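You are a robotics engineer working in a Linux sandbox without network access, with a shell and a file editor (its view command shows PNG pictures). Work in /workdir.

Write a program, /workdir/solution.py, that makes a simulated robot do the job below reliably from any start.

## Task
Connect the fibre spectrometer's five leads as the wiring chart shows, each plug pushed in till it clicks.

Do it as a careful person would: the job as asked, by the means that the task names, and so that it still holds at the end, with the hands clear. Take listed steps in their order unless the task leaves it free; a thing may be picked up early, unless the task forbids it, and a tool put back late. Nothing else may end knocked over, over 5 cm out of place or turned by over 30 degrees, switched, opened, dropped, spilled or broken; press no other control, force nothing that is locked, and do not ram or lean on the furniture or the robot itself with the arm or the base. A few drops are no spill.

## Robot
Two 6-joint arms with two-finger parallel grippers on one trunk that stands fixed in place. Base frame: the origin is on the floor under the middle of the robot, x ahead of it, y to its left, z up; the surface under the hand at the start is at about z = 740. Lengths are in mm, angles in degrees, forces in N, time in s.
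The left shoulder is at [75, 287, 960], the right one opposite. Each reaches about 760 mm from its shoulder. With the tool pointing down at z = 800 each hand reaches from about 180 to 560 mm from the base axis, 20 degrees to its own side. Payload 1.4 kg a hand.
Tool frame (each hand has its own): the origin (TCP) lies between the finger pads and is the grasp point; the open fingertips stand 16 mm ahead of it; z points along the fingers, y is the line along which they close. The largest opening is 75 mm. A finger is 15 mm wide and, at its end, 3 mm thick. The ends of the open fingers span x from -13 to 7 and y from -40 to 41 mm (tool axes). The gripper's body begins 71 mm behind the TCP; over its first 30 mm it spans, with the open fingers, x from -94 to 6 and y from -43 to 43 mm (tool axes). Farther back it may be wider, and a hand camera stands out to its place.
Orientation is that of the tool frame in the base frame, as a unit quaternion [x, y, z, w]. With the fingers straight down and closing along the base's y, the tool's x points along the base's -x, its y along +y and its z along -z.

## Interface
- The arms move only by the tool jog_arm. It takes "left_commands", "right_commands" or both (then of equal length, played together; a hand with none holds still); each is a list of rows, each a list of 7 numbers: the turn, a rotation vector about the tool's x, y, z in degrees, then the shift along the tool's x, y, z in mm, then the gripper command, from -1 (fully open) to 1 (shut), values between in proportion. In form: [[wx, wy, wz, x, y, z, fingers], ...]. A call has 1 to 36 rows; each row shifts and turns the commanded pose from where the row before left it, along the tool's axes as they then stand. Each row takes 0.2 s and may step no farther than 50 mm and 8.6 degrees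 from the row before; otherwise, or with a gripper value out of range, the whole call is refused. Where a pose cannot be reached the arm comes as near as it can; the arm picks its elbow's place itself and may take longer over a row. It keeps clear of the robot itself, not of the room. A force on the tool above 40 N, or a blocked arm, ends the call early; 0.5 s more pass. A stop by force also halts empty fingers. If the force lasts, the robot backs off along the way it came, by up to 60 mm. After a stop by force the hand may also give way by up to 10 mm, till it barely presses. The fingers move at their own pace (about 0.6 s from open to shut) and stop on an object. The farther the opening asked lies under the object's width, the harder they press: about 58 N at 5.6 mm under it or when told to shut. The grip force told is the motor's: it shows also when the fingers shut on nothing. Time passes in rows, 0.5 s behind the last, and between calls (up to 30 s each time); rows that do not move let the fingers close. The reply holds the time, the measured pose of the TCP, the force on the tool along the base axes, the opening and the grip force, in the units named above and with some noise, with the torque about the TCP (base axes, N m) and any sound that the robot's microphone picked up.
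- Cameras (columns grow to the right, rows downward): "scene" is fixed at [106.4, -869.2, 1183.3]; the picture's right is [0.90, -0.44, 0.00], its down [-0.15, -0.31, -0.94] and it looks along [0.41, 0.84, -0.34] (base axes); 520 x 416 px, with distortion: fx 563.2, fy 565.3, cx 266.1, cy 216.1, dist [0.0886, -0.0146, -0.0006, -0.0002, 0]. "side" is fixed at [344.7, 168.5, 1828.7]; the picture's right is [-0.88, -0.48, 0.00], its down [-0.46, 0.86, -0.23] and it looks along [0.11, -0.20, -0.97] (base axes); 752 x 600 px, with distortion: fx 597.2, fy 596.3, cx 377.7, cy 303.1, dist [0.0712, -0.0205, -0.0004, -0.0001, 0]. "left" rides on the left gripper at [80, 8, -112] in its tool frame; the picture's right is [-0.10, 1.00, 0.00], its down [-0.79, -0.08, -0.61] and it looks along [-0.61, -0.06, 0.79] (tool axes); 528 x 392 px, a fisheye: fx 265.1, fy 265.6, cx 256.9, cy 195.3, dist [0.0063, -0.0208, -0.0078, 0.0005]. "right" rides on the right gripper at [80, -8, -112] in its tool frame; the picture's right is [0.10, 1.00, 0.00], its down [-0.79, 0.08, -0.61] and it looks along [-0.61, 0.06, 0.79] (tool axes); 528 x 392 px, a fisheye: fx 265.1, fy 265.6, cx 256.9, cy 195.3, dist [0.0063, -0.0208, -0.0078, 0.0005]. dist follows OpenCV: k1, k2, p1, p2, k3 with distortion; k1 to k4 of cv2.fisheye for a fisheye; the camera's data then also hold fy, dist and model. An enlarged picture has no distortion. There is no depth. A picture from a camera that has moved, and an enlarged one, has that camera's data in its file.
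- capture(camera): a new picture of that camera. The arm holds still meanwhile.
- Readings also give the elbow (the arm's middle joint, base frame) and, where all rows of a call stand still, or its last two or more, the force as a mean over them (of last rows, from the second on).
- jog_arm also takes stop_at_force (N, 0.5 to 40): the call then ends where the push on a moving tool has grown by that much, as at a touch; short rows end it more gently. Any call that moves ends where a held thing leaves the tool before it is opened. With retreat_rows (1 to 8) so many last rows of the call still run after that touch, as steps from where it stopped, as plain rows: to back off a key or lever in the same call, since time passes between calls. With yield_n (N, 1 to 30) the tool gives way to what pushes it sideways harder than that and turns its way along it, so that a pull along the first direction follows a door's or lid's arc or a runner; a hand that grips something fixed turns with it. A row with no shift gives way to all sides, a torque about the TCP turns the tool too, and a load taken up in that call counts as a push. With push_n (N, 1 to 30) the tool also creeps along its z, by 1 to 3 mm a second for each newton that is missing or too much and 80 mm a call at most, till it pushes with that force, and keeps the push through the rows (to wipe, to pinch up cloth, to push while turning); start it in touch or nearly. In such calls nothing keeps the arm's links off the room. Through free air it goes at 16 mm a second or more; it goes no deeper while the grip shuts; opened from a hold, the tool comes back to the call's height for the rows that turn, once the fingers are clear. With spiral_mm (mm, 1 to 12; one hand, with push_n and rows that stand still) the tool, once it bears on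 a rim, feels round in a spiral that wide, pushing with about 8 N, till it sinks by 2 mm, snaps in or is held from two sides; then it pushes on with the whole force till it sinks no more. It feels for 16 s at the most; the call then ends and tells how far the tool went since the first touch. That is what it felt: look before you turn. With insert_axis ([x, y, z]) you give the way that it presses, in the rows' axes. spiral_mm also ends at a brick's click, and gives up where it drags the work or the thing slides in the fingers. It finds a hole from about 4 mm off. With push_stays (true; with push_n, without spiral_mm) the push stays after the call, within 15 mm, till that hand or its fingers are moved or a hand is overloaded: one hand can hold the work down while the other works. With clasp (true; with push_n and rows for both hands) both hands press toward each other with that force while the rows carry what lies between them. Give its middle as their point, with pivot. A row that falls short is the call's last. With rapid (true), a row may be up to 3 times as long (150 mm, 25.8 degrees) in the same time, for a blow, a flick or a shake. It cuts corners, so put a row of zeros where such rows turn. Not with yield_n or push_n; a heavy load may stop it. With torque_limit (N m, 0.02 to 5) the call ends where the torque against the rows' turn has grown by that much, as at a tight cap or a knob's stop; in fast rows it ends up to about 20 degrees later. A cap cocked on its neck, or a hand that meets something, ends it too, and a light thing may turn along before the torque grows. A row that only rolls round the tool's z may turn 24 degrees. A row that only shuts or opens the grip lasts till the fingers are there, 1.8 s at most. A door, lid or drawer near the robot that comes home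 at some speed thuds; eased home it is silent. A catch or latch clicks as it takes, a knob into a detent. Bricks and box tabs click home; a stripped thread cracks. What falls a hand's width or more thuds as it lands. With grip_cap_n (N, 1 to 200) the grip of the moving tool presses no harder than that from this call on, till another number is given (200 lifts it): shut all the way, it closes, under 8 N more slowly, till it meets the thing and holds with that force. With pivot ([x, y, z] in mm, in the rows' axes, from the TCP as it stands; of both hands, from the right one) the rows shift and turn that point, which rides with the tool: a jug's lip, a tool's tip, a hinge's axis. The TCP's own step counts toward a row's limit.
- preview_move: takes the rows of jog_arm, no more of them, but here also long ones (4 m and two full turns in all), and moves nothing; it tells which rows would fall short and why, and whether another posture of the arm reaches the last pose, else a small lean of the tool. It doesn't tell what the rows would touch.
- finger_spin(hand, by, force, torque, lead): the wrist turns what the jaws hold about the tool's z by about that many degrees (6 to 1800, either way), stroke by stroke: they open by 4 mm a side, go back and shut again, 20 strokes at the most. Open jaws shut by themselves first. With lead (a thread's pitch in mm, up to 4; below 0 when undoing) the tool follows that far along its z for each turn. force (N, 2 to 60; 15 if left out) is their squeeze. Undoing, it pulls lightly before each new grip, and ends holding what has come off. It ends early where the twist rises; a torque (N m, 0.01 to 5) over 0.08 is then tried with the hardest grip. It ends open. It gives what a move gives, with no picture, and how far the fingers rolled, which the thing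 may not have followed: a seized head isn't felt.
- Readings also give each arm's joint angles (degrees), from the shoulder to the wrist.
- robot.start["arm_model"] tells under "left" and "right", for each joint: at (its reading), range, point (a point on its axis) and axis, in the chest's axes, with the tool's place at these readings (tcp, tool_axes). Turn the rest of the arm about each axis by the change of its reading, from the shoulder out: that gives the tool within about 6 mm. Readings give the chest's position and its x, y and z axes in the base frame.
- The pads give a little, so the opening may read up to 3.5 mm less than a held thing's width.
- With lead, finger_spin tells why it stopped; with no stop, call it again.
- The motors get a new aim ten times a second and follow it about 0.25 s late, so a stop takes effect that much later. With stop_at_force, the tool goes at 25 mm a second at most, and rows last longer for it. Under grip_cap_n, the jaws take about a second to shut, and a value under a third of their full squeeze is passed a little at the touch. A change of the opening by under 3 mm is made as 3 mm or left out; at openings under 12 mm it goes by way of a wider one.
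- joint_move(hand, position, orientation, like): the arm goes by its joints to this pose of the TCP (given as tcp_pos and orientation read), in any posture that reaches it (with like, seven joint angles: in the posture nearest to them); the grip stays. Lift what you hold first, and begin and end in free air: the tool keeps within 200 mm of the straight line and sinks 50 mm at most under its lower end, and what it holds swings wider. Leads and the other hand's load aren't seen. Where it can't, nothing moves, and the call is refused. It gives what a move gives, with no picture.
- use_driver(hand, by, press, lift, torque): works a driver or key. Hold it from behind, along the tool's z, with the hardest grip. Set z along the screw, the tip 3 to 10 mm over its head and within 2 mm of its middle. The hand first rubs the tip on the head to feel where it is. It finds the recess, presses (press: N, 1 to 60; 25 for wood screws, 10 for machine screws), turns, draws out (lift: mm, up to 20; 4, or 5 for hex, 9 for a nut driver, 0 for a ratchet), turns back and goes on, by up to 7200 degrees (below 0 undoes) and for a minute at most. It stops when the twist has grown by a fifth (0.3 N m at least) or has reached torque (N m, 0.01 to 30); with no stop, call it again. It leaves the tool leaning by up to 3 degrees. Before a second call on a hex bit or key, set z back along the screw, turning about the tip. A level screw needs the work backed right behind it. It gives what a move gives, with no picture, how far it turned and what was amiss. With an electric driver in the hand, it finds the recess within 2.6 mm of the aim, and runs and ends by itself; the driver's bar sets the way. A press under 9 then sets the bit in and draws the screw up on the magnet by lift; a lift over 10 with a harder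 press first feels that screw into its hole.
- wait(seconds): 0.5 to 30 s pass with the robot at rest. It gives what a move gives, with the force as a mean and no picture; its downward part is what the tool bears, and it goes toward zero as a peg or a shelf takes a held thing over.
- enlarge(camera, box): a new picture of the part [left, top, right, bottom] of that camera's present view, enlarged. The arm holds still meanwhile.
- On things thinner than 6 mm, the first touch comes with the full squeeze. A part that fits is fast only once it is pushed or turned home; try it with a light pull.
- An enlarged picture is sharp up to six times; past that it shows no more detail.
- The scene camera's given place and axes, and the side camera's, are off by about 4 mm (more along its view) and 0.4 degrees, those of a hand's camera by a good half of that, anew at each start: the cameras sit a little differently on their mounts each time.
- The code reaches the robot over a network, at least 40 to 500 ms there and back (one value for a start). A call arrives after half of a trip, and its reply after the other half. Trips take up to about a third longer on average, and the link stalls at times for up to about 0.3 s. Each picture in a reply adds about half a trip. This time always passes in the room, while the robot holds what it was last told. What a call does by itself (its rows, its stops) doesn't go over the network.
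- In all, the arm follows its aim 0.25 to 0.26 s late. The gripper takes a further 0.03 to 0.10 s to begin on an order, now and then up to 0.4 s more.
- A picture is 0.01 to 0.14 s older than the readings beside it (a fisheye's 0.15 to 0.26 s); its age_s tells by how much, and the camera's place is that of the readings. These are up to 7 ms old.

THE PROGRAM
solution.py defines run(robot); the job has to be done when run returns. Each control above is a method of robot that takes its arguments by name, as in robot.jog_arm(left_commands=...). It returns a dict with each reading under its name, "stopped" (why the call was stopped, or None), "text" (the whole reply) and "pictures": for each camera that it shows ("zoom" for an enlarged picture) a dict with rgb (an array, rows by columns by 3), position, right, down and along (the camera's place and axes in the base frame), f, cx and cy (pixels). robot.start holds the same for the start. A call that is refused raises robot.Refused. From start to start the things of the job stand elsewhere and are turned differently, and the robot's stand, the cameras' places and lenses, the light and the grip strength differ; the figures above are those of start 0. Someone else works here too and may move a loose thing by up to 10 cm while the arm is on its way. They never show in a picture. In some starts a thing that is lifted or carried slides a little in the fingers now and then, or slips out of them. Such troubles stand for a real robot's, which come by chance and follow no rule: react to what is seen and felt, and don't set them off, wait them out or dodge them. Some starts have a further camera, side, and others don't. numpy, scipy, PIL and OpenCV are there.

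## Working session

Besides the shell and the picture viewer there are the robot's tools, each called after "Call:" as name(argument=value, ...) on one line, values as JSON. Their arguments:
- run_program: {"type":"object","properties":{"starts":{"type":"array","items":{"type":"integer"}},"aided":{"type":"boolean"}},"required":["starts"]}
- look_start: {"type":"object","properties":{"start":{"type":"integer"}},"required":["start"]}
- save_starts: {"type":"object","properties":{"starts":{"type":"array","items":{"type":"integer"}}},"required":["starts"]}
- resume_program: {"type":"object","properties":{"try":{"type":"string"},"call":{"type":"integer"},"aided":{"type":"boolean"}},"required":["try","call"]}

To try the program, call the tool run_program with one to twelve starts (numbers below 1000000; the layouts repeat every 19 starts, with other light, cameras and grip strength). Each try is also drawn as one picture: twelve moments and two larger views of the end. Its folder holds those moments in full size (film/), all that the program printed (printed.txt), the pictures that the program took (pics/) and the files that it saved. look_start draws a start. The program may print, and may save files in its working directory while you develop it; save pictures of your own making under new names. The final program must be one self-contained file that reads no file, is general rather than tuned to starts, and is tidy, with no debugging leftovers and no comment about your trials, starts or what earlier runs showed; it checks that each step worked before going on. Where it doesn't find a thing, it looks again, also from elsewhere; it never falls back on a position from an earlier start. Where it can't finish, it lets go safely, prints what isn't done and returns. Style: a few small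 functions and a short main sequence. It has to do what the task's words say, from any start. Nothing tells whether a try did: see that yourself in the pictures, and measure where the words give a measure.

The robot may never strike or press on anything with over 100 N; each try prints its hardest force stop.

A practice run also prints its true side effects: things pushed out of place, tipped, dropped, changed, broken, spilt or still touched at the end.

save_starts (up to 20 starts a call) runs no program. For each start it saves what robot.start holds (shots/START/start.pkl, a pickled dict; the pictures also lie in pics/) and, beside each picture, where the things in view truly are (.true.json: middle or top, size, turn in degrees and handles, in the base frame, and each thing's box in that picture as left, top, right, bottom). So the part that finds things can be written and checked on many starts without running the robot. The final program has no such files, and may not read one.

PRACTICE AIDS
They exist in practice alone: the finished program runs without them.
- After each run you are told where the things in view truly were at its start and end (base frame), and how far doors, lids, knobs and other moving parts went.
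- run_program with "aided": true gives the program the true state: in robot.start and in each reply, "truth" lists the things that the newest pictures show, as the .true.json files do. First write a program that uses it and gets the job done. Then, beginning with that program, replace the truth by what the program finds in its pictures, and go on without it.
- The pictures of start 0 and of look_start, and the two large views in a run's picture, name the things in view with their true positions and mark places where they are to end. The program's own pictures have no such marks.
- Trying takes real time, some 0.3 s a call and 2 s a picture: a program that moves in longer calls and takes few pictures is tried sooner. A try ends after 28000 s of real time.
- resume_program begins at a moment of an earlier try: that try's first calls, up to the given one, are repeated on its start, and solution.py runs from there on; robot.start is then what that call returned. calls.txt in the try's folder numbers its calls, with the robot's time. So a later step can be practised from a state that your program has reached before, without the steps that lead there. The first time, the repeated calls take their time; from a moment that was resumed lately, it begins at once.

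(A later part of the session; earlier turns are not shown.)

```bash
cd /workdir; cat src/30_plug.py src/40_arm.py
```

```text
# ---------------------------------------------------------------- finding plugs

# A plug's frame has its origin in the middle of the body's front face, with x along the metal nose.
Plug = namedtuple("Plug", "colour pose tail", defaults=[{}])
Shape = namedtuple("Shape", "width nose hue")
SHAPES = {"black": Shape(13, 10, None), "orange": Shape(13, 14, 40), "green": Shape(17, 13, 148),
          "blue": Shape(13, 14, 218), "red": Shape(17, 9, 0)}
PLUG_LENGTH, PLUG_HEIGHT, PLUG_CORNER = 28, 13, 2.6
PLUG_MIDDLE = np.array([-PLUG_LENGTH / 2, 0, 0])


def likeness(view, colour):
    """For each pixel, how much it looks like a lead of this colour."""
    red, green, blue = cv2.split(np.log(cv2.GaussianBlur(view.rgb, (0, 0), 0.7) / view.white + 6))
    chroma = red - (green + blue) / 2 + 0.866j * (green - blue)
    if SHAPES[colour].hue is None:
        return (5.6 - np.maximum(np.maximum(red, green), blue)) * np.clip(2.2 - 4 * abs(chroma), 0, 1)
    off = abs(np.angle(chroma * np.exp(-1j * np.radians(SHAPES[colour].hue)), deg=True))
    return (abs(chroma) * np.clip((24 if SHAPES[colour].hue < 90 else 38) / 10 - off / 10, 0, 1)).astype(np.float32)


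@cache
def surfaces(shape):
    """Points on the plug's body, on its boot, and around the first bit of its cable."""
    turn, rise = np.meshgrid(np.radians(np.arange(0, 91, 15)), np.radians(np.arange(0, 91, 15)))
    octant = np.stack([np.cos(turn) * np.cos(rise), np.sin(turn) * np.cos(rise), np.sin(rise)], -1).reshape(-1, 3)
    corner = np.array([PLUG_LENGTH, shape.width, PLUG_HEIGHT]) / 2 + PLUG_CORNER * (octant - 1)
    body = np.concatenate([corner * signs for signs in product((-1, 1), repeat=3)]) + PLUG_MIDDLE
    around = np.radians(np.arange(0, 360, 10))

    def ring(back, radius):
        return np.stack([np.full(36, -PLUG_LENGTH - back), radius * np.cos(around), radius * np.sin(around)], -1)
    return body, np.r_[ring(0, 4.5), ring(10, 3)], np.r_[ring(10, 2.6), ring(25, 2.6)]


def outline(view, shape, pose, spacing=1.):
    """Points of the plug's frame that lie on its silhouette, and the outward directions there in the picture."""
    parts = surfaces(shape)
    pixels = [view.pixels(place(pose, part)).astype(np.float32) for part in parts]
    hulls = [cv2.convexHull(part, returnPoints=False).ravel() for part in pixels]
    points, normals, scale = [], [], view.scale(pose[:3, 3])
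    for i in (0, 1):
        ring = np.r_[hulls[i], hulls[i][0]]
        sides = np.diff(pixels[i][ring], axis=0)
        run = np.r_[0, np.cumsum(norm(sides, axis=1))]
        for at in np.interp(np.arange(0, run[-1] - 1e-3, spacing * scale), run, np.arange(len(run))):
            k, part = int(at), at % 1
            pixel = (pixels[i][ring[k]] + part * sides[k]).tolist()
            if all(cv2.pointPolygonTest(pixels[j][hulls[j]], pixel, True) < -0.4 * scale for j in (1 - i, 2)):
                points.append(parts[i][ring[k]] * (1 - part) + parts[i][ring[k + 1]] * part)
                normals.append(np.array([sides[k][1], -sides[k][0]]) / norm(sides[k]))
    return np.array(points), np.array(normals)


def search_plug(view, like, shape, poses, shifts, band=1.3):
    """The best of these poses, each tried with all these shifts, by the contrast along its outline."""
    results = []
    for pose in poses:
        points, normals = outline(view, shape, pose, 1.5)
        pixels = view.pixels(place(pose, points) + shifts[:, None])
        normals = normals * max(band * view.scale(pose[:3, 3]), 1.8)
        scores = np.clip((lookup(like, pixels - normals) - lookup(like, pixels + normals)) / 0.45, -1, 1).mean(1)
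        results.append((scores.max(), frame(shifts[scores.argmax()]) @ pose))
    return max(results, key=lambda result: result[0])[1]


def find_edges(view, like, pixels, normals, reach):
    """How far along each normal the plug's edge lies, in pixels, and whether there is a clear one."""
    steps = np.arange(-int(reach) - 3, int(reach) + 4)
    lines = pixels[:, None] + steps[None, :, None] * normals[:, None]
    beside = normals[:, None, ::-1] * (1, -1)
    colours, kind = (np.mean([lookup(image, lines + k * beside) for k in range(-2, 3)], 0) for image in (view.rgb, like))
    change = norm(ndimage.gaussian_filter1d(colours, 1, axis=1, order=1), axis=-1)
    drop = np.clip(kind[:, :-6] - kind[:, 6:], 0, 0.6)
    before, at, after = change[:, 2:-4], change[:, 3:-3], change[:, 4:-2]
    merit = np.sqrt(at) * drop * (at >= before) * (at > after) * (drop > 0.1) * (at > 1.5)
    best = np.arange(len(pixels)), merit.argmax(1)
    return steps[3:-3][best[1]] + peak_offset(before[best], at[best], after[best]), merit[best] > 0


def refine_plug(view, like, shape, pose, expected, doubt, reaches=(1.6, 0.8, 0.5)):
    """Fits the plug's outline to the picture. Gives its pose, and the share of the outline that agrees."""
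    share = 0
    for reach in reaches:
        points, normals = outline(view, shape, pose, 0.7)
        pixels, scale = view.pixels(place(pose, points)), view.scale(pose[:3, 3])
        distance, clear = find_edges(view, like, pixels, normals, max(reach * scale, 2))
        if clear.sum() < 10:
            return pose, 0
        edges, sigma, start = pixels + distance[:, None] * normals, 0.5 + 0.04 * scale, between(expected, pose)

        def misfit(six):
            off = (view.pixels(place(expected @ nudge(six), points)) - edges) * normals
            return off[clear].sum(1, keepdims=True) / sigma
        six, _ = fit(misfit, np.diag(np.square(doubt)), (4 * reach, 1.5, 1.5), start)
        pose, share = expected @ nudge(six), (abs(misfit(six)) < 2).sum() / len(points)
    dbg('plug', view, shape, pose, edges[clear], normals[clear], misfit(six), share)  # DEV
    return pose, share


def heading(pose):
    return np.degrees(np.arctan2(pose[1, 0], pose[0, 0]))


def lying(middle, yaw, roll=0):
    """The pose of a level plug."""
    return frame(middle, (0, 0, yaw)) @ frame(-PLUG_MIDDLE, (roll, 0, 0))


def blobs(view, colour, points):
    """Those of these points on the bench at which something has a plug's colour and size, the likeliest first."""
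    like = lookup(likeness(view, colour), view.pixels(points))
    thick, broad = (cv2.morphologyEx(like, cv2.MORPH_OPEN, cv2.getStructuringElement(cv2.MORPH_ELLIPSE, (size, size)))
                    for size in (5, 17))
    strength = cv2.GaussianBlur(thick - broad, (0, 0), 3) * view.shows(points)
    peaks = (strength == ndimage.maximum_filter(strength, 15)) & (strength > 0.2)
    dbg('blobs', view, colour, points, strength, peaks)  # DEV
    return points[peaks][np.argsort(-strength[peaks])]


def plug_on_bench(view, colour, near):
    """The pose of the plug that lies near this point, seen from above, and the share of its outline that agrees."""
    like, shape, results = likeness(view, colour), SHAPES[colour], []
    shifts = lattice((0, 0, 0), NEARER, RIGHT, 10, 10, 0.5).reshape(-1, 3)
    poses = [lying((*near[:2], PLUG_HEIGHT / 2), yaw) for yaw in range(0, 360, 12)]
    rough = search_plug(view, like, shape, poses, 3 * shifts, 1.6)
    x, y, _ = place(rough, PLUG_MIDDLE)
    for (height, roll), flip in product({shape.width: 90, PLUG_HEIGHT: 0}.items(), (0, 180)):
        poses = [lying((x, y, height / 2), heading(rough) + flip + turn, roll) for turn in range(-10, 11, 2)]
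        pose = search_plug(view, like, shape, poses, shifts, 0.6)
        pose, share = refine_plug(view, like, shape, pose, pose, (5, 5, 0.5, 3, 2, 10))
        spine = lookup(like, view.pixels(place(pose, lattice((-22, 0, 0), RIGHT, NEARER, 2, 44, 1)))) - np.median(like)
        share *= np.median(spine) > (0.45 if shape.hue is None else 0.25)
        results.append((share + 0.08 * pose[2, 2] + 0.5 * spine[PLUG_LENGTH + 2:].mean(), pose, share))
    return max(results, key=lambda result: result[0])[1:]


def trace_tail(view, colour, pose):
    """For places so far back along a lying plug's cable, the pose that the plug would have in line with it there."""
    backs = np.arange(25, 125, 5)
    angles = heading(pose) + np.repeat(list(product(range(-8, 9, 2), repeat=4)), 5, axis=1).cumsum(1)
    ways = np.stack([np.cos(np.radians(angles)), np.sin(np.radians(angles)), 0 * angles], -1)
    courses = place(pose, 35.5 * NEARER) * (1, 1, 0.5) - 5 * ways.cumsum(1)
    best = lookup(likeness(view, colour), view.pixels(courses)).sum(1).argmax()
    return {back: lying((*(point + (back + 1.5) * way)[:2], PLUG_HEIGHT / 2 - 1), angle)
            for back, point, way, angle in zip(backs, courses[best], ways[best], angles[best])}


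def plug_close_up(view, colour, expected):
    """The pose of a plug that lies just before the fingers, and the share of its outline that agrees."""
    like, shape = likeness(view, colour), SHAPES[colour]
    middle = place(expected, PLUG_MIDDLE)
    poses = [frame(middle, (0, 0, turn)) @ frame(-middle) @ expected for turn in range(-12, 13, 3)]
    shifts = lattice((0, 0, 0), *view.pose[:3, :2].T, 36, 12, 1).reshape(-1, 3)
    pose = search_plug(view, like, shape, poses, shifts, 1)
    return refine_plug(view, like, shape, pose, expected, (2, 2, 2, 3, 2, 10))


def plug_in_hand(view, colour, expected):
    """The same for a held plug, seen against the bench. Its top mirrors the fingers, so there darkness tells it."""
    coloured, light = likeness(view, colour), np.log(cv2.GaussianBlur(view.rgb, (0, 0), 1) + 6).mean(-1)
    dark = np.minimum(np.percentile(light[len(light) // 2:], 80) - light, 0.55)
    poses = [expected @ frame(PLUG_MIDDLE, (0, pitch, 0)) @ frame(-PLUG_MIDDLE) for pitch in range(-20, 17, 2)]
    pose, slides = expected, np.outer(np.arange(-7, 5, 0.4), expected[:3, 2])
    for _ in range(2):
        low, high = view.pixels(place(pose, [(-PLUG_LENGTH, 0, -2), (-PLUG_LENGTH, 0, 5)]))[:, 1]
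        rear = np.clip((high - np.arange(len(view.rgb))) / (high - low), 0, 1)[:, None]
        like = (rear * coloured + (1 - rear) * dark).astype(np.float32)
        pose = search_plug(view, like, SHAPES[colour], poses, slides, 0.5)
    return refine_plug(view, like, SHAPES[colour], pose, expected, (0.8, 0.4, 2, 0.15, 5, 0.1), (0.8, 0.5, 0.4))


def plug_in_socket(view, colour, home):
    """The same for a plug that sticks in a socket."""
    like = likeness(view, colour)
    pose = search_plug(view, like, SHAPES[colour], [home], np.outer(np.arange(-3, 14, 0.5), NEARER))
    return refine_plug(view, like, SHAPES[colour], pose, home, (5, 1, 0.05, 0.5, 0.2, 1))


# ---------------------------------------------------------------- the arms

FINGERTIP = np.array([5., 0, 16])  # midway between the tips' lower corners, in the tool frame
WIDE_OPEN = 75


class Arm:
    """One arm: moves it in the row frame and keeps an estimate of how its readings are off.

    The estimate has six joint offsets, six numbers for the base in the row frame, and six for the play that is
    left over at the hand, which is forgotten as the hand moves on.
    """
    JOINTS = [0, 1, 3, 4, 5, 6]
    STIFFNESS = np.array([3300, 6400, 6300, 232, 200, 230])  # N mm a degree
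    PLAY = np.diag([0] * 12 + [1.5, 2, 1.5, 0.4, 0.3, 0.4]) ** 2
    DOUBT = np.diag([1.5, 1.5, 1.5, 3, 3, 3, 40, 40, 8, 0.7, 1, 3] + [0] * 6) ** 2 + PLAY

    def __init__(self, robot, side, marks):
        self.robot, self.side, self.marks = robot, side, marks
        self.sign = 1 if side == "left" else -1
        self.reply = robot.start
        model = robot.start["arm_model"][side]
        self.chest = frame(robot.start["chest position"])
        self.axes, self.points, self.zero, self.limits = (np.array(model[key])[self.JOINTS]
                                                          for key in ("axis", "point", "at", "range"))
        self.tool = from_axes(model["tcp"], model["tool_axes"])
        self.command, self.opening, self.sounds, self.at_rest = self.reading(), WIDE_OPEN, "", True
        self.lens = View(robot.start["pictures"][side])
        self.mount = inv(self.reading()) @ self.lens.pose
        self.white = np.ones(3, np.float32)
        self.seat = np.eye(4)
        self.base = np.eye(4)
        self.errors = np.zeros(18)
        self.covariance = self.DOUBT

    def call(self, control, **arguments):
        try:
            reply = getattr(self.robot, control)(**arguments)
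        except self.robot.Refused as refusal:
            raise Failed(f"{control} was refused ({refusal})") from refusal
        self.sounds += str(reply.get("heard") or "")
        if reply.get("heard") or reply.get("stopped"): log('!!', reply.get("heard"), reply.get("stopped"))  # DEV
        return reply

    def read(self, name):
        return np.array(self.reply[f"{self.side}_{name}"])

    def reading(self):
        return frame(self.read("tcp_pos"), Rotation.from_quat(self.read("orientation")).as_rotvec(degrees=True))

    def angles(self):
        return self.read("joint angles")[self.JOINTS]

    def forward(self, angles):
        pose = self.chest
        for axis, point, angle in zip(self.axes, self.points, angles - self.zero):
            turn = frame(point, axis * angle)
            turn[:3, 3] -= turn[:3, :3] @ point
            pose = pose @ turn
        return pose @ self.tool

    def inverse(self, pose):
        """The joint angles that come nearest to a pose in the base frame."""
        angles = np.array([10., 25, 110, 10, 90, 0])
        for _ in range(25):
            def miss(trial):
                return between(pose, self.forward(trial)) * [1, 1, 1, 4, 4, 4]
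            slope = jacobian(miss, angles)
            step = np.linalg.solve(slope.T @ slope + 0.02 * np.eye(6), slope.T @ miss(angles))
            angles = np.clip(angles - step * min(1, 25 / (norm(step) + 1e-9)), *self.limits.T)
            if norm(step) < 0.05:
                break
        return angles

    def correction(self, angles, errors):
        """What takes a read pose to the true one in the row frame, apart from the play."""
        return self.base @ nudge(errors[6:12]) @ self.forward(angles + errors[:6]) @ inv(self.forward(angles))

    def pose(self):
        """The true pose of the tool."""
        return self.correction(self.angles(), self.errors) @ self.reading() @ nudge(self.errors[12:]) @ self.seat

    def reading_for(self, pose):
        """What the readings will be when the tool truly is at this pose."""
        pose = pose @ inv(nudge(self.errors[12:]) @ self.seat)
        reading = inv(self.correction(self.angles(), self.errors)) @ pose
        return inv(self.correction(self.inverse(reading), self.errors)) @ pose

    def row(self, step):
        return [*step[3:].tolist(), *step[:3].tolist(), 1 - 2 * float(self.opening) / WIDE_OPEN]

    def reaches(self, pose):
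        """Whether the arm gets there with its elbow well bent, and clear of the trunk."""
        reading = self.reading_for(pose)
        angles, rows = self.inverse(reading), {f"{self.side}_commands": [self.row(between(self.command, reading))]}
        return (norm(between(reading, self.forward(angles))) < 1 and angles[2] > 50
                and abs(self.limits - angles[:, None]).min() > 4
                and (reading[0, 3] > 380 or "robot's body" not in self.call("preview_move", **rows)["text"]))

    def give(self, point, force):
        """How far the command has to lead the tool for it to exert a force at a point, both in the tool frame."""
        angles = self.angles()
        here = inv(self.forward(angles))
        levers = np.degrees(jacobian(lambda trial: place(here @ self.forward(trial), point), angles))
        return here @ self.forward(angles + force @ levers / self.STIFFNESS)

    def lead(self, command):
        return norm(between(self.reading(), command)[:3])

    def send(self, *poses, pace=30):
        """Takes the commanded pose through these poses of the base frame, pace mm a row."""
        rows, before = [], self.reading()
        for pose in poses:
            whole = between(self.command, pose)
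            for left in range(int(max(norm(whole[:3]) / pace, norm(whole[3:]) / 6)) + 1, 0, -1):
                step = between(self.command, pose) / left
                rows.append(self.row(step))
                self.command = self.command @ nudge(step)
        rows += [self.row(np.zeros(6))] * 2
        self.at_rest = False
        for first in range(0, len(rows), 36):
            self.reply = self.call("jog_arm", **{f"{self.side}_commands": rows[first:first + 36]})
            if self.reply["stopped"] or "out of reach" in self.reply["text"]:
                self.command = self.reading()
                raise Failed(f"the {self.side} arm could not finish a move")
        self.forget(0.97 * np.exp(-norm(between(before, self.reading()) * [1, 1, 1, 3, 3, 3]) / 150))

    def forget(self, kept):
        fade = np.r_[np.ones(12), np.full(6, kept)]
        self.errors = self.errors * fade
        self.covariance = self.covariance * np.outer(fade, fade) + (1 - kept ** 2) * self.PLAY

    def move(self, *poses, **options):
        self.send(*map(self.reading_for, poses), **options)

    def trim(self, pose, **options):
        """A short move that also makes up for how far the tool trails its command."""
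        self.send(self.reading_for(pose) @ inv(self.reading()) @ self.command, **options)

    def set_fingers(self, opening):
        self.opening = opening
        self.send(self.command)
        return self.read("finger_gap")

    def hover(self, point, lean, yaw=0):
        """Goes to a pose to look from or, if that is out of reach, to one nearer the middle of the arm's range."""
        inward = 1 if place(inv(self.base), point)[0] > 350 or lean < 20 else -1
        for k in inward * np.arange(10):
            pose = tool_pose(point + 8 * k * NEARER, lean + 2 * k, yaw)
            if self.reaches(pose):
                break
        with suppress(Failed):
            self.move(pose)

    def settle(self):
        """Waits in free air till the arm has come to rest."""
        for _ in range(8):
            if not self.at_rest:
                before, self.reply = self.reading(), self.call("wait", seconds=0.5)
                self.at_rest = self.lead(before) < 0.4
        if self.lead(self.command) > 7:  # a stop has reset the command
            log('resync', between(self.reading(), self.command))  # DEV
            self.command = self.reading()

    def picture(self, point=None, half=0):
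        """A new view: the whole picture, or an enlargement of half pixels around a point of the tool frame."""
        if point is None:
            picture = self.call("capture", camera=self.side)["pictures"][self.side]
        else:
            size = np.array(self.lens.rgb.shape[1::-1])
            middle = np.clip(self.lens.pixels(place(self.seat, point), self.mount), half, size - half)
            box = [int(edge) for edge in (*(middle - half), *(middle + half))]
            picture = self.call("enlarge", camera=self.side, box=box)["pictures"]["zoom"]
        view = View(picture, self.reading(), self.angles(), self.white)
        view.pose = inv(self.seat) @ self.mount
        return view

    def look(self, point=None, half=0):
        """A new view, registered in the row frame; an enlarged one is centred on a point of that frame."""
        self.settle()
        view = self.picture(None if point is None else place(inv(self.pose()), point), half)
        if self.register(view) < 3 and point is None:
            self.covariance = self.covariance + 16 * self.PLAY
            log('wider', self.register(view), view.step)  # DEV
            #FINAL self.register(view)
        return view

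    def sighted(self):
        """The tool's pose by the camera alone, since the readings miss how the arm bends under a push."""
        view = self.picture()
        on_tool, view.pose = view.pose, self.pose() @ view.pose
        locate(view, self.marks, np.diag([4, 4, 4, 1, 1, 1]) ** 2)
        return view.pose @ inv(on_tool)

    def register(self, view, guess=None):
        """Gives a view its true pose, and learns the arm's errors from it. Tells how many marks were seen."""
        def camera(errors):
            return self.correction(view.angles, errors) @ view.tool @ nudge(errors[12:]) @ self.mount
        view.pose = expected = camera(self.errors)
        slope = jacobian(lambda errors: between(expected, camera(errors)), self.errors)
        prior = slope @ self.covariance @ slope.T
        step, spread, agreeing = locate(view, self.marks, prior, guess)
        view.step, view.spread, view.agreeing = step, spread, agreeing  # DEV
        if agreeing >= 3:
            gain = self.covariance @ slope.T @ inv(prior)
            self.covariance = self.covariance - gain @ (prior - spread) @ gain.T
            for _ in range(3):
                self.errors = self.errors + gain @ (step - between(expected, camera(self.errors)))
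        view.pose = camera(self.errors)
        return agreeing

    def find_row(self, unit, y):
        """Looks for a unit from y, and from beside that if need be, to get the first fix on the row."""
        for aside, x in ((0, 370), (80, 330), (-80, 400), (160, 350), (-160, 350)):
            self.send(tool_pose((x, y + aside, BENCH_Z + 210), 38))
            self.settle()
            view = self.picture()
            view.pose = read = view.tool @ self.mount
            for guess in search_unit(view, unit):
                self.base = frame((*-inv(guess @ inv(read))[:2, 3], -BENCH_Z))
                kept = self.errors, self.covariance
                if self.register(view, guess) >= 4:
                    return
                self.errors, self.covariance = kept
        raise Failed("the units were not found")

    def relearn(self, views):
        """Works the errors out afresh from these views, starting from the present estimate."""
        self.covariance = self.DOUBT
        for view in views:
            self.forget(0)
            self.register(view)

    def find_fingertips(self):
        """Measures how the open fingers sit before the camera. Tells whether both tips were seen."""
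        view, tips = self.picture(FINGERTIP, 85), []
        sight = FINGERTIP - view.pose[:3, 3]
        right, down = np.array([0., 1, 0]), np.array([-sight[2], 0, sight[0]]) / norm(sight)
        for sign in (-1, 1):
            tip = FINGERTIP + right * sign * self.read("finger_gap") / 2
            out, low, _ = np.moveaxis(lattice((0, 0, 0), sign * np.eye(3)[0], np.eye(3)[1], 12, 12, 0.15), -1, 0)
            finger = (low > -0.25) & (out > -0.17 * low) & (out < 2.7 + 0.8 * low)
            best, across, along = best_match(view.sample(lattice(tip, right, down, 26, 26, 0.15)).mean(-1),
                                             cv2.GaussianBlur(-finger.astype(np.float32), (0, 0), 1))
            log('tip', best, across * .15, along * .15)  # DEV
            if best < 0.85:
                return False
            tips.append(tip + 0.15 * (across * right + along * down) - view.pose[:3, 3])
        middle = view.pose[:3, 3] + np.mean(tips, 0) * self.read("finger_gap") / norm(tips[1] - tips[0])
        self.seat = self.seat @ frame(middle - FINGERTIP)
        return True
```

```bash
cd /workdir; cat src/50_survey.py src/60_plan.py
```

```text
def park(arm):
    rest = tool_pose((300, arm.sign * 480, BENCH_Z + 230), 25)
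    if norm(between(arm.command, rest)) > 1:
        arm.send(rest)


def make_way(arms, arm):
    """Parks the other arm, so that this one has the bench to itself."""
    park(arms[arm is arms[0]])
    return arm


def calibrate(arm, unit, y):
    """Finds the row, learns the arm's errors and the lettering on this side, and measures the fingers' place."""
    arm.find_row(unit, y)
    middle, views, lettered = (unit.left + unit.right) / 2, [], []
    for x, out, z, lean, yaw in ((-45, -60, 170, 25, 0), (-45, 130, 170, 25, 10), (-95, 170, 110, 42, 0),
                                 (-95, 45, 110, 42, 0), (-95, -45, 110, 42, 0), (-95, -175, 110, 42, 0),
                                 (-160, -60, 70, 40, 25), (-160, 90, 70, 40, -25)):
        arm.hover((x, middle + arm.sign * out, z), lean, arm.sign * yaw)
        views.append(arm.look())
        if lean > 40:
            lettered.append(arm.look((0, middle + arm.sign * out, SOCKET_Z), 75))
    arm.relearn(lettered + views)
    for view in lettered:
        if locate(view, arm.marks[:2 * len(CHART)], Arm.PLAY[12:, 12:] / 10)[2] >= 2:
            learn_lettering(view, arm.marks)
    for out in (300, 200, 100, 0, -100):
        arm.hover((-190, middle + arm.sign * out, 190), 0)
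        if arm.find_fingertips():
            break
    else:
        raise Failed(f"the {arm.side} fingertips were not seen")
    bench = [view.sample(lattice((-30, view.pose[1, 3], 0), RIGHT, NEARER, 200, 40, 4)) for view in views]
    white = np.median(bench, (0, 1, 2))
    arm.white = white / white.mean()
    log(arm.side, 'base', arm.base[:3, 3], arm.errors[:12], arm.seat[:3, 3], arm.white, len(arm.marks))  # DEV


# ---------------------------------------------------------------- what lies where

def home(socket):
    """The pose of a plug that is pushed fully into this socket."""
    return frame((0, socket.y, SOCKET_Z))


def middle(plug):
    return place(plug.pose, PLUG_MIDDLE)


def on_bench(plug):
    return plug.pose[2, 3] < SOCKET_Z / 2


class Bench:
    """The loose plugs that have been seen, and the sockets that are done."""

    def __init__(self):
        self.loose, self.done, self.setbacks, self.shifts = [], set(), Counter(), Counter()

    def open_sockets(self, colour=None):
        return [socket for socket in CHART if socket not in self.done and colour in (None, socket.colour)]

    def pairings(self):
        """The loose plug for each socket that has one: the left plug of a lead goes to the left socket."""
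        pairs = {}
        for colour in SHAPES:
            plugs = sorted((plug for plug in self.loose if plug.colour == colour), key=lambda plug: -middle(plug)[1])
            sockets = self.open_sockets(colour)
            if len(plugs) == 1:
                sockets.sort(key=lambda socket: abs(socket.y - middle(plugs[0])[1]))
            pairs.update(zip(sockets, plugs))
        return pairs

    def places(self):
        return [plug and plug.pose for plug in map(self.pairings().get, CHART)]

    def besides(self, plug):
        return [other for other in self.loose if other is not plug]

    def note(self, plug):
        """Takes a sighting in, in place of older ones that it contradicts."""
        same = [other for other in self.loose if other.colour == plug.colour and norm(middle(other) - middle(plug)) > 10]
        others = [other for other in self.loose if other.colour != plug.colour]
        self.loose = others + [plug, *same][:len(self.open_sockets(plug.colour))]

    def survey(self, arm, y, span, nearer=False):
        """Looks down on the bench within span of y, along the units or nearer the robot. Gives the plugs seen."""
        arm.opening = WIDE_OPEN
        arm.hover((-190 if nearer else -130, y, 200), 0 if nearer else 10)
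        view, centre, seen = arm.look(), np.array([-190 if nearer else -85, y, PLUG_HEIGHT / 2]), []
        plugged = [view.pixels(place(home(socket), PLUG_MIDDLE)) for socket in self.done]

        def covered(point):
            return (abs(point - centre) < (105, span, SOCKET_Z / 2)).all()
        self.loose = [plug for plug in self.loose if not covered(middle(plug))]
        for colour in filter(self.open_sockets, SHAPES):
            points = [point for point in blobs(view, colour, lattice(centre, RIGHT, NEARER, 2 * span + 60, 270, 2))
                      if covered(point) and all(norm(view.pixels(point) - pixel) > 12 for pixel in plugged)
                      and not any(point[0] > -3 and unit.right - 2 < point[1] < unit.left + 2 for unit in UNITS)]
            for point in points[:4]:
                pose, share = plug_on_bench(arm.look(point, 40), colour, point)
                log('seen', colour, point[:2], between(np.eye(4), pose), share, err(colour, pose))  # DEV
                if share > 0.55:
                    seen.append(Plug(colour, pose, trace_tail(view, colour, pose)))
                    self.note(seen[-1])
        return seen

    def check(self, arm, socket):
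        """Looks down on a socket. It stays done only if its plug is seen to be home."""
        for aside in (0, 25, -25):
            arm.hover((-40, socket.y + aside, 115), 22)
            arm.look()
            pose, share = plug_in_socket(arm.look(place(home(socket), PLUG_MIDDLE), 60), socket.colour, home(socket))
            log('check', socket.name, between(home(socket), pose), share)  # DEV
            if socket not in self.done:
                break
            if share > 0.4 and pose[0, 3] > -2:
                return
        self.done.discard(socket)
        if share > 0.4:
            self.note(Plug(socket.colour, pose))


# ---------------------------------------------------------------- choosing what to do next

Grip = namedtuple("Grip", "lean back skew")
Step = namedtuple("Step", "arm plug grip socket shift")
GRIPS = sorted((Grip(*grip) for grip in product((46, 40, 34), (0, 4, 8), (0, -10, 10, -20, 20))),
               key=lambda grip: 1.2 * grip.back + 0.8 * abs(grip.skew) - grip.lean)
PUSHING_GRIPS = [Grip(lean, -3, 0) for lean in (60, 55, 50, 45)]  # the flatter the hand, the harder it can push
SHIFTING_GRIPS = [Grip(lean, back, turn + skew) for back, skew, turn, lean  # the later ones take the cable
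                  in product((0, 8, 30, 60, 90, 120), (0, -20, 20, -35, 35), (0, 180), (30, 46, 10))]
SHIFT_COST = 0.3  # how much hindrance a shift has to save
SLACK_SPAN = 200  # a lead whose plugs are farther apart than this drags the loose one along
STAGES = np.arange(2 ** len(CHART))[:, None] >> np.arange(len(CHART)) & 1  # which plugs are in, at each stage
NEXT_STAGES = np.arange(len(STAGES))[:, None] | 2 ** np.arange(len(CHART))


def grip_pose(grip):
    """The tool in the plug's frame. The fingertips stay just above the plug's underside."""
    return tool_pose((-15.5 - grip.back, 0, -4.3), grip.lean, grip.skew) @ frame(-FINGERTIP)


def drawn_back(pose, distance):
    return pose @ frame((0, 0, -distance))


def raised(pose, z):
    return frame((0, 0, max(z - pose[2, 3], 0))) @ pose


def upright(pose):
    return frame(pose[:3, 3], (0, 0, heading(pose)))


def on_cable(grip):
    return grip.back > 20


def anchor(plug, grip):
    """The level pose to which a grip is fitted."""
    return plug.tail.get(grip.back, upright(plug.pose))


def opening_for(plug, grip):
    return 18 if on_cable(grip) else SHAPES[plug.colour].width + 11 + 25 * abs(np.sin(np.radians(grip.skew)))


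@cache
def hand_points(opening):
    """Points all over the fingers, and on the camera's corners, in the tool frame."""
    points = list(product((76, 100), (-20, 20), (-108, -132)))
    for z in np.linspace(16, -70, 18):
        front, thick = np.interp(z, (-55, -35, 0, 16), (-102, -50, -13, -6)), np.interp(z, (-55, -10, 16), (24, 7, 3))
        across = opening / 2 + np.linspace(0, thick, 3)
        points += product(np.linspace(6, front, int(2 - front / 7)), np.r_[across, -across], [z])
    return np.array(points)


def obstacles(bench, plug):
    """Boxes, each as its pose and half its size, around the units, the sphere's dome and all plugs but this one."""
    boxes = [(frame((60, (unit.left + unit.right) / 2, 0)), (60, (unit.left - unit.right) / 2, unit.height))
             for unit in UNITS] + [(frame((58, -177, 0)), (36, 36, 132))]
    plugs = bench.besides(plug) + [Plug(socket.colour, home(socket)) for socket in bench.done]
    return boxes + [(other.pose @ frame(PLUG_MIDDLE), (20, SHAPES[other.colour].width / 2 - 1, PLUG_HEIGHT / 2 - 1))
                    for other in plugs]


def has_room(arm, pose, opening, boxes):
    points = place(pose, hand_points(opening))
    return (points[:, 2].min() > -5
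            and all((abs(place(inv(box), points)) - half).max(1).min() > 3 for box, half in boxes)
            and all(map(arm.reaches, (raised(drawn_back(pose, 55), 100), drawn_back(pose, 55), pose))))


def find_grip(arm, bench, plug, socket, shift):
    """A grip with which the arm can take the plug and, unless it is only to be shifted, plug it in; or None."""
    boxes, width = obstacles(bench, plug), SHAPES[plug.colour].width
    if not (on_bench(plug) or shift or bench.setbacks[plug.colour] % 2):
        return next((grip for grip in PUSHING_GRIPS
                     if has_room(arm, plug.pose @ grip_pose(grip), opening_for(plug, grip), boxes)), None)
    if abs(plug.pose[2, 2]) < 0.7 and not shift:
        return None
    cables = [(frame((-70, done.y, 0)), (70, 5, SOCKET_Z)) for done in bench.done]

    @cache
    def fits(grip):
        return shift or has_room(arm, home(socket) @ grip_pose(grip), width + 8, boxes)
    grips = (grip for grip in (SHIFTING_GRIPS if shift else GRIPS) if fits(grip._replace(skew=0))
             and has_room(arm, anchor(plug, grip) @ grip_pose(grip), opening_for(plug, grip),
                          boxes + on_cable(grip) * cables))
    return [None, *islice(grips, 1 + bench.setbacks[plug.colour] % 4)][-1]


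def ground_plan(pose):
    """A plug's place and heading as complex numbers, and whether it is up in a socket."""
    return complex(*pose[:2, 3]), complex(*pose[:2, 0]), pose[2, 3] > SOCKET_Z / 2


@cache
def hindrance(plug, socket, near, far):
    """How much half a lead, from its near end on, hinders taking a plug to its socket; 1 if it lies on the plug.

    It counts as much again if the plug's cable runs under it and the plug has to pass over it, for then they link.
    """
    (point, way, _), (start, start_way, hanging), (end, end_way, _) = plug, near, far
    reach, t, backs = 320 - abs(end - start) / 3, np.linspace(0, 0.55, 35), np.arange(0, 210, 10)
    cable = (1 - t) ** 2 * ((1 + 2 * t) * start - 3 * t * reach * start_way) + t ** 2 * (
        (3 - 2 * t) * end - 3 * (1 - t) * reach * end_way)
    gaps = abs((point - backs * way)[:, None] - cable).min(1)
    close = np.interp(gaps, (15, 52) if hanging else (10, 30), (1, 0)) * np.interp(backs, (50, 130), (1, 0))
    linked = (start.imag - point.imag) * (start.imag - socket.y) < 0 and gaps.min() < 10
    return close.max() ** 2 + linked * (1 if hanging else 0.3)


def trouble(places):
    """For each socket, how much its plug is hindered now, and the least hindrance in all if it goes in first.

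    The places are the poses of the sockets' plugs, or None where there is no loose one.
    """
    ends = [(ground_plan(home(socket) if pose is None else pose), ground_plan(home(socket)))
            for socket, pose in zip(CHART, places)]
    loose, cost = [i for i, pose in enumerate(places) if pose is not None], np.where(STAGES, np.inf, 0)
    for i in loose:
        cost[:, i] += (1 - STAGES[:, i ^ 1]) * max(abs(ends[i][1][0] - ends[i ^ 1][0][0]) - SLACK_SPAN, 0) / 1000
        for j in set(range(len(CHART))) - {i}:
            table = np.array([[hindrance(ends[i][0], CHART[i], near, far) for far in ends[j ^ 1]] for near in ends[j]])
            cost[:, i] += table[STAGES[:, j], STAGES[:, j ^ 1]]
    cost[-1], total, now = 0, cost, len(STAGES) - 1 - sum(2 ** i for i in loose)
    for _ in loose:
        total = cost + total.min(1)[NEXT_STAGES]
    return np.nan_to_num(cost[now], posinf=0), total[now]


def free_spots(places, socket):
    """Spots on which to lay this socket's plug down, each with the trouble that is left then; the best first."""
    i, spots = CHART.index(socket), []
    here, before = place(places[i], PLUG_MIDDLE), trouble(places)[0]
    mate = place(home(CHART[i ^ 1]) if places[i ^ 1] is None else places[i ^ 1], PLUG_MIDDLE)
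    for spot in lattice((-100, (socket.y + here[1]) / 2, PLUG_HEIGHT / 2), NEARER, RIGHT, 80, 240, 20).reshape(-1, 3):
        now, total = trouble([*places[:i], lying(spot, 0), *places[i + 1:]])
        crossed = (spot[1] - mate[1]) * (-1) ** i < 45
        spots.append((total.min() + sum(now - before) + 2 * before[i] + crossed + norm(spot - here) / 600
                      + max(norm(spot - mate) - SLACK_SPAN, 0) / 200, spot))
    return sorted(spots, key=lambda spot: spot[0])


def stretch(arm, y):
    """How far a place in the row lies to the side of the arm's shoulder."""
    return abs(y - place(arm.base @ arm.chest, arm.points[0])[1])


def nearer_arm(arms, y):
    return make_way(arms, min(arms, key=lambda arm: stretch(arm, y)))


def options(bench):
    """What could be done next, as its cost, the socket, its plug, and whether that is only to be shifted.

    The last resort is to take a plug out again that keeps the fingers from a loose one.
    """
    places = bench.places()
    totals = dict(zip(CHART, trouble(places)[1]))
    least = min(totals.values())
    for socket, plug in bench.pairings().items():
        effort = 0.1 * bench.setbacks[plug.colour] + 0.02 * len(bench.open_sockets(plug.colour))
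        yield effort + totals[socket] if on_bench(plug) else -1, socket, plug, False
        shifted = free_spots(places, socket)[0][0] if least > SHIFT_COST else least
        effort += SHIFT_COST * (1 + bench.shifts[socket])
        yield effort + (shifted if shifted < least else totals[socket]), socket, plug, True
        for other in bench.done:
            if (distance := norm(middle(plug) - home(other)[:3, 3])) < 70:
                yield 100 + distance, other, Plug(other.colour, home(other)), True


def choose(arms, bench):
    """The cheapest step for which an arm has a grip, or None."""
    def cost(candidate):
        (trouble_left, socket, plug, _), arm = candidate
        strain = sum(max(stretch(arm, y) - 250, 0) for y in (socket.y, middle(plug)[1]))
        return 5000 * trouble_left + strain + 0.2 * norm(middle(plug) - arm.pose()[:3, 3])
    for (_, socket, plug, shift), arm in sorted(product(options(bench), arms), key=cost):
        if grip := find_grip(arm, bench, plug, socket, shift):
            log('plan', 0, _, trouble(bench.places())[0][CHART.index(socket)])  # DEV
            return Step(arm, plug, grip, socket, shift)
    return None
```

```bash
cd /workdir; cat src/70_hands.py src/80_run.py
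```

```text
# ---------------------------------------------------------------- handling plugs

AIMS = [(0, 0.3), (0, 1.8), (0, -1.5), (1.8, 0.3), (-1.8, 0.3)]  # left of and above the socket, try by try
PUSH = np.array([1, 0, -0.14])  # a little downward, which spares the soft wrist
LONGEST_LEAD = 95  # with its command farther ahead than this, the arm stops as blocked


def holds(arm):
    return arm.opening == 0 and arm.read("finger_gap") > 2


def grasp(arm, plug, grip, insist):
    """Takes a last look at the plug and shuts the fingers on it. Gives its pose in the tool frame.

    To insist is to go by the look from above alone if the last look shows nothing clear.
    """
    pose, tool = anchor(plug, grip), grip_pose(grip)
    arm.opening = opening_for(plug, grip)
    arm.move(raised(drawn_back(pose @ tool, 40), 100), drawn_back(pose @ tool, 40))
    arm.look()
    if on_bench(plug) and not on_cable(grip):
        seen, share = plug_close_up(arm.look(middle(plug), 50), plug.colour, plug.pose)
        log('close', between(pose, seen), share, err(plug.colour, seen))  # DEV
        if share > 0.45 and norm(between(pose, upright(seen)) / (20, 20, 7, 1, 1, 20)) < 1:
            pose = upright(seen)
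        elif not insist:
            raise Failed(f"the {plug.colour} plug is not where it was seen")
    arm.trim(drawn_back(pose @ tool, 20))
    arm.trim(drawn_back(pose @ tool, 7))
    arm.trim(pose @ tool)
    off, gap = between(pose, arm.pose() @ inv(tool)), arm.set_fingers(0)
    log('grasp', off, gap, arm.read('mean force'))  # DEV
    width = SHAPES[plug.colour].width if plug.pose[2, 2] > 0.7 else PLUG_HEIGHT
    if not (2 if on_cable(grip) else width - 2.5) < gap < width + 0.7:
        arm.set_fingers(opening_for(plug, grip))
        raise Failed(f"the fingers did not close on the {plug.colour} plug alone")
    return inv(frame(off[:3] * (1, 0, 1)) @ grip_pose(grip._replace(skew=180 * round(grip.skew / 180))))


def let_go(arm):
    """Opens the fingers and draws the hand back and up."""
    if arm.opening == 0:
        arm.set_fingers(max(arm.read("finger_gap"), 10) + 11)
    pose = drawn_back(arm.pose(), 40)
    arm.move(pose, raised(pose, 125))


def lay_down(step, held, bench):
    """Lowers the held plug onto a free spot, flat, and pointing toward the units as far as the wrist allows."""
    arm, plug, now, boxes = step.arm, step.plug, step.arm.pose() @ held, obstacles(bench, step.plug)
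    rolls = (0,) if plug.pose[2, 2] > 0.7 else (-40, 40)
    for _, spot in free_spots(bench.places(), step.socket):
        if not has_room(arm, lying(spot, 0) @ grip_pose(GRIPS[0]), 28, boxes):
            continue
        for turn, roll in product((0, 0.3, 0.5, 0.7, 1), rolls):
            pose = lying(spot + (0, 0, 1.5 + abs(roll) / 8), turn * heading(now), roll) @ inv(held)
            if has_room(arm, pose, 26, boxes):
                arm.move(raised(arm.pose(), 70), raised(pose, 70), raised(pose, pose[2, 3] + 10))
                arm.trim(pose)
                return
    arm.move(frame((0, 0, PLUG_HEIGHT / 2 + 3 - now[2, 3])) @ upright(now) @ inv(held))


def measure_hold(arm, socket, held):
    """Holds the plug over bare bench, and measures how it sits in the fingers."""
    for x, aside in (-115, 0), (-135, -25), (-135, 25):
        arm.hover((x, socket.y + aside, 72), 5)
        if not holds(arm):
            break
        pose, share = plug_in_hand(arm.picture(place(held, PLUG_MIDDLE), 42), socket.colour, held)
        log('hand', between(held, pose), share, arm.read('finger_gap'), err(socket.colour, arm.pose() @ pose))  # DEV
        if share > 0.42:
            return pose
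    raise Failed(f"the {socket.colour} plug has slipped")


def line_up(arm, socket, held, aim):
    """Brings the plug's nose just before the socket, in ever shorter moves."""
    def before(distance):
        return home(socket) @ frame((-SHAPES[socket.colour].nose - distance, *aim)) @ inv(held)
    arm.move(before(45), before(22))
    arm.look()
    arm.trim(before(14))
    arm.trim(before(9))
    arm.look(home(socket)[:3, 3], 75)
    arm.trim(before(5))
    arm.trim(before(2))


def push_in(arm, socket, held, spot):
    """From this spot before the socket, pushes straight and ever harder till just past the click, then eases off.

    Tells whether the plug sits in the socket.
    """
    nose, trail = SHAPES[socket.colour].nose, inv(arm.reading()) @ arm.command

    def command(ahead, force):
        pose = home(socket) @ frame(spot - ahead * NEARER) @ inv(held)
        return arm.reading_for(pose) @ trail @ arm.give(held[:3, 3], held[:3, :3] @ PUSH * force)
    for force in range(0, 34, 3):
        if arm.lead(command(2, force)) > LONGEST_LEAD or (force > 15 and spot[0] < 2 - nose) or norm(spot[1:]) > 4:
            break
        clicked = "snap" in arm.sounds
        arm.send(command(2, force), pace=10)
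        off = between(home(socket), arm.sighted() @ held)  # DEV
        spot = off[:3]  # DEV
        #FINAL spot = between(home(socket), arm.sighted() @ held)[:3]
        log('F', force, off, arm.read('mean force'), round(arm.lead(arm.command)))  # DEV
        if clicked or norm(arm.read("mean force")) > (24 if "snap" in arm.sounds else 33):
            break
    arm.send(command(0, force / 2), command(0, force / 15), pace=12)
    log('eased', arm.read('mean force'))  # DEV
    return "snap" in arm.sounds or (spot[0] > -nose / 2 and norm(spot[1:]) < 4)


def plug_in(arm, socket, held):
    for aim in AIMS:
        held = measure_hold(arm, socket, held)
        line_up(arm, socket, held, aim)
        try:
            if push_in(arm, socket, held, (0.5 - SHAPES[socket.colour].nose, *aim)):
                return
        except Failed:
            if "snap" in arm.sounds:
                return
        arm.trim(frame(40 * NEARER) @ arm.pose(), pace=8)
    raise Failed(f"the {socket.colour} plug did not go into {socket.name}")


def pull_out(arm, held):
    """Pulls ever harder till the plug comes out of its socket."""
    for _ in range(7):
        arm.send(arm.command @ arm.give(held[:3, 3], -4 * held[:3, :3] @ PUSH), pace=10)
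        if (arm.sighted() @ held)[0, 3] < -6:
            return arm.move(frame(45 * NEARER) @ arm.pose(), pace=10)
    arm.send(arm.reading(), pace=10)
    raise Failed("a plug did not come out")


def carry(step, held, bench):
    """Lifts the plug and plugs it in. If it is only to be shifted or does not go in, lays it down again."""
    arm, plugged = step.arm, False
    try:
        clear = drawn_back(arm.pose(), 40)
        arm.move(clear, raised(clear, 70), pace=15)
        if not step.shift:
            plug_in(arm, step.socket, held)
            plugged = True
    finally:
        if holds(arm) and not plugged:
            lay_down(step, held, bench)


def carry_out(step, bench):
    """Takes the plug and plugs it in, pushes it home or shifts it. Whatever happens, the hand ends empty and clear."""
    arm, plug, grip, socket, _ = step
    try:
        held = grasp(arm, plug, grip, insist=bench.setbacks[plug.colour] % 2)
        if on_cable(grip):
            arm.trim(frame((-70, 0, 12)) @ arm.pose(), pace=10)
        elif grip in PUSHING_GRIPS:
            push_in(arm, socket, held, between(home(socket), plug.pose)[:3])
        else:
            if not on_bench(plug):
                pull_out(arm, held)
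            carry(step, held, bench)
    finally:
        let_go(arm)


def attempt(step, bench):
    """Carries a step out and looks at what has come of it. A plug that wasn't heard to click gets a second push."""
    arm, plug, _, socket, shift = step
    arm.sounds, worked = "", True
    bench.done.discard(socket)
    bench.note(plug)
    try:
        carry_out(step, bench)
    except Failed as reason:
        log('FAILED', reason)  # DEV
        print(f"Trying again: {reason}.")
        worked = False
    bench.loose = bench.besides(plug)
    if shift:
        bench.shifts[socket] += 1
    else:
        if "snap" in arm.sounds or (worked and not on_bench(plug)):
            bench.done.add(socket)
        bench.check(arm, socket)
    if socket not in bench.done:
        bench.setbacks[plug.colour] += not (worked and on_bench(plug))
        bench.survey(arm, (arm.pose()[1, 3] + middle(plug)[1]) / 2, 150)


# ---------------------------------------------------------------- the job

def search(arms, bench):
    """Looks for missing plugs: in their sockets, then all over the bench, from a little elsewhere each time."""
    for socket in bench.open_sockets():
        bench.check(nearer_arm(arms, socket.y), socket)
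    bench.setbacks["search"] += 1
    for nearer, y in product((False, True), np.arange(250, -700, -180) + 60 * (bench.setbacks["search"] % 3 - 1)):
        bench.survey(nearer_arm(arms, y), y, 130, nearer)
        if choose(arms, bench):
            return


def advance(arms, bench):
    """Chooses a step, looks afresh at its plug, and carries it out."""
    seen = []
    for _ in range(4):
        step = choose(arms, bench)
        if step is None:
            return search(arms, bench)
        make_way(arms, step.arm)
        if not on_bench(step.plug) or any(plug is step.plug for plug in seen):
            break
        x, y, _ = middle(step.plug)
        seen += bench.survey(step.arm, y, 70, x < -180)
    log('STEP', step.arm.side, step.plug.colour, middle(step.plug), heading(step.plug.pose), step.grip, None if step.shift else step.socket)  # DEV
    attempt(step, bench)


def get_bearings(arms, bench):
    left, right = arms
    calibrate(make_way(arms, left), UNITS[1], 180)
    for y in (160, -80):
        bench.survey(left, y, 125)
    calibrate(make_way(arms, right), UNITS[3], place(inv(left.base), (0, -355, 0))[1])
    for y in (-320, -560):
        bench.survey(right, y, 125)


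def connect_all(arms, bench):
    for _ in range(4 * len(CHART)):
        try:
            if bench.open_sockets():
                advance(arms, bench)
            else:
                for socket in sorted(CHART, key=lambda socket: -socket.y):
                    bench.check(nearer_arm(arms, socket.y), socket)
                if not bench.open_sockets():
                    return
        except Failed as reason:
            log('FAILED', reason)  # DEV
            print(f"Trying again: {reason}.")
        if max(bench.setbacks.values(), default=0) > 6:
            return


def run(robot):
    marks, bench = known_marks(), Bench()
    arms = [Arm(robot, side, marks) for side in ("left", "right")]
    try:
        get_bearings(arms, bench)
        connect_all(arms, bench)
    except Failed as reason:
        print(f"Stopped: {reason}.")
    for arm in arms:
        with suppress(Failed):
            park(arm)
    for socket in bench.open_sockets():
        print(f"Not done: the {socket.colour} plug is not in {socket.name}.")
    print(f"{len(bench.done)} of {len(CHART)} plugs are in.")
```

```bash
cd /workdir; ls; ls dev; cat dev/cross.py; cat dev/sv.py; cat dev/pics.py; cat dev/build.py; ls runs* 2>/dev/null | head -80
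```

```text
dev
pics
runs
shots
solution.py
src
src_v1
src_v2
src_v3
start0
view
ba.pkl
ba.py
base.py
blk.py
brief.py
build.py
cal1.py
cal2.py
cam.py
carry.py
col.py
cross.py
des.py
ds.py
dse.py
dsl.py
dsv.py
e1.py
ed.py
errfit.py
fing.py
gcov.py
grid.py
grip.py
hand.pkl
hook.py
hooks.py
hz.py
ih.py
ins.py
lib.py
lint.py
m2.py
m3.py
model.py
mont.py
mosaic.py
mov.py
odd.py
ortho.py
pics.py
reach.py
rec.py
reg.py
reg2.py
replay.py
res.pkl
rough.py
show.py
sim.py
sim2.py
stiff.py
stiff2.py
sv.py
t1.py
t2.py
t_hand.py
t_hand2.py
tips.py
tr.py
x_cam.py
x_go.py
x_ins.py
x_prev.py
x_pull.py
x_shape.py
x_survey.py
from sim2 import *
from replay import calls,withpics
from show import label
from grid import grid
def U(a,b,D):
    pa,pb=complex(a[1],a[2]),complex(b[1],b[2]); w=np.exp(1j*np.radians((a[3]+b[3])/2)); s=np.arange(0,D-48,4)
    return np.r_[pa-s*w,(pa+pb)/2-(D-48)*w+48j*w*np.exp(1j*np.linspace(0,np.pi,38)),pb-s[::-1]*w]
out=[]
for s in range(19):
    L=layout(s); Us=[U(L[2*i],L[2*i+1],212 if i==2 else 205) for i in range(5)]; X,Y=XY[s]
    ds=[d for d in glob.glob('/workdir/runs/0[12]*') if int(d.split('start')[1])%19==s and d.split('/')[-1][:3] in('015','017','018','023')]
    for i in range(4):
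        g=abs(Us[i][:,None]-Us[i+1])
        if g.min()>4: continue
        a,b=np.nonzero(g<4); k=b.argmin(); p=Us[i+1][b[k]]; P=np.array([p.real+X,p.imag+Y,744]); best=(0,)
        for d in ds[-2:]:
            c=calls(d); first=int(re.search(r'\[(\d+) \S+ STEP',open(d+'/log.txt').read())[1])
            for n,(name,_,r) in enumerate(c[:first+1]):
                for cam,q in r['pictures'].items():
                    if cam=='zoom': continue
                    v=View(dict(q,rgb=np.zeros((600,752,3) if cam=='side' else (392,528,3))))
                    ring=P+np.array([[50,0,0],[-50,0,0],[0,50,0],[0,-50,0]]); u=v.pixels(ring)
                    sc=np.sqrt(abs(np.linalg.det([u[0]-u[1],u[2]-u[3]])))/100*(1 if cam in('side','scene') or v.pixels(P)[1]<165 else .3)
                    if v.shows(P+.5*(ring-P)).all() and sc>best[0]: best=(sc,d,n,cam,r)
        _,d,n,cam,r=best; v=View(withpics(d,n,r)['pictures'][cam])
        im=v.sample(lattice(P,RIGHT,NEARER,130,130,.65))
        out.append(label(im[...,::-1].clip(0,255).astype(np.uint8).copy(),f'{s} {"KOGBR"[i:i+2]} {4*(len(Us[i])-a[k])} {4*b[k]}'))
print(len(out)); grid(out,7,200,200,'/workdir/view/a.jpg')
# survey pictures (whole captures from high up) of a run in a range of calls
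from replay import *
from show import label
from grid import grid
out=[]
for a in sys.argv[3:]:
    if 'start' in a: d='/workdir/runs/'+a; c=calls(d); continue
    lo,hi=map(int,a.split('-'))
    for n in range(lo,hi+1):
        if c[n][0]=='capture':
            for k,p in withpics(d,n,c[n][2])['pictures'].items():
                if p['position'][2]>1015: out.append(label(p['rgb'][::-1,::-1,::-1][150:,90:440].copy(),f'{n}'))
grid(out,int(sys.argv[1]),int(sys.argv[2]),int(int(sys.argv[2])*.692),'/workdir/view/a.jpg')
from replay import *
from show import label
from grid import grid
os.system('rm -f /workdir/view/a.jpg')
out=[]
for a in sys.argv[3:]:
    if 'start' in a: d='/workdir/runs/'+a; c=calls(d); continue
    lo,_,hi=a.partition('-')
    for n in range(int(lo),int(hi or lo)+1):
        if c[n][0] in('capture','enlarge') or not hi:
            for k,p in withpics(d,n,c[n][2])['pictures'].items(): out.append(label(p['rgb'][::-1,::-1,::-1].copy(),f'{n}'))
grid(out,int(sys.argv[1]),int(sys.argv[2]),int(int(sys.argv[2])*.8),'/workdir/view/a.jpg')
import sys,glob,re
main=sys.argv[1] if len(sys.argv)>1 else None
src=''.join(open(f).read() for f in sorted(glob.glob('/workdir/src/[0-9]*.py')))
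if main=='final':
    src=''.join(l for l in src.splitlines(True) if not l.rstrip().endswith('# DEV')).replace('#FINAL ','').rstrip()+'\n'
else:
    open('/workdir/dev/lib.py','w').write(src+open('/workdir/dev/hooks.py').read())
    src+=open('/workdir/dev/hooks.py').read()+(open(main).read() if main else '')+open('/workdir/dev/rec.py').read()
open('/workdir/solution.py','w').write(src)
002_start0
003_start0
004_start0
005_start0
005_start10
005_start15
005_start3
006_start8
007_start8
008_start8
009_start8
010_start27
011_start27
012_start8
013_start0
013_start27
014_start1
014_start10
014_start15
014_start3
014_start4
014_start7
015_start1
015_start10
015_start15
015_start3
015_start4
015_start7
016_start15
017_start11
017_start15
017_start16
017_start2
017_start5
017_start6
018_start19
018_start20
018_start21
018_start22
018_start28
018_start29
018_start31
018_start32
018_start33
018_start36
018_start37
018_start46
019_start5
020_start5
021_start33
022_start33
023_start38
023_start39
023_start40
023_start41
023_start43
023_start44
023_start47
023_start48
023_start50
023_start51
023_start52
023_start56
```

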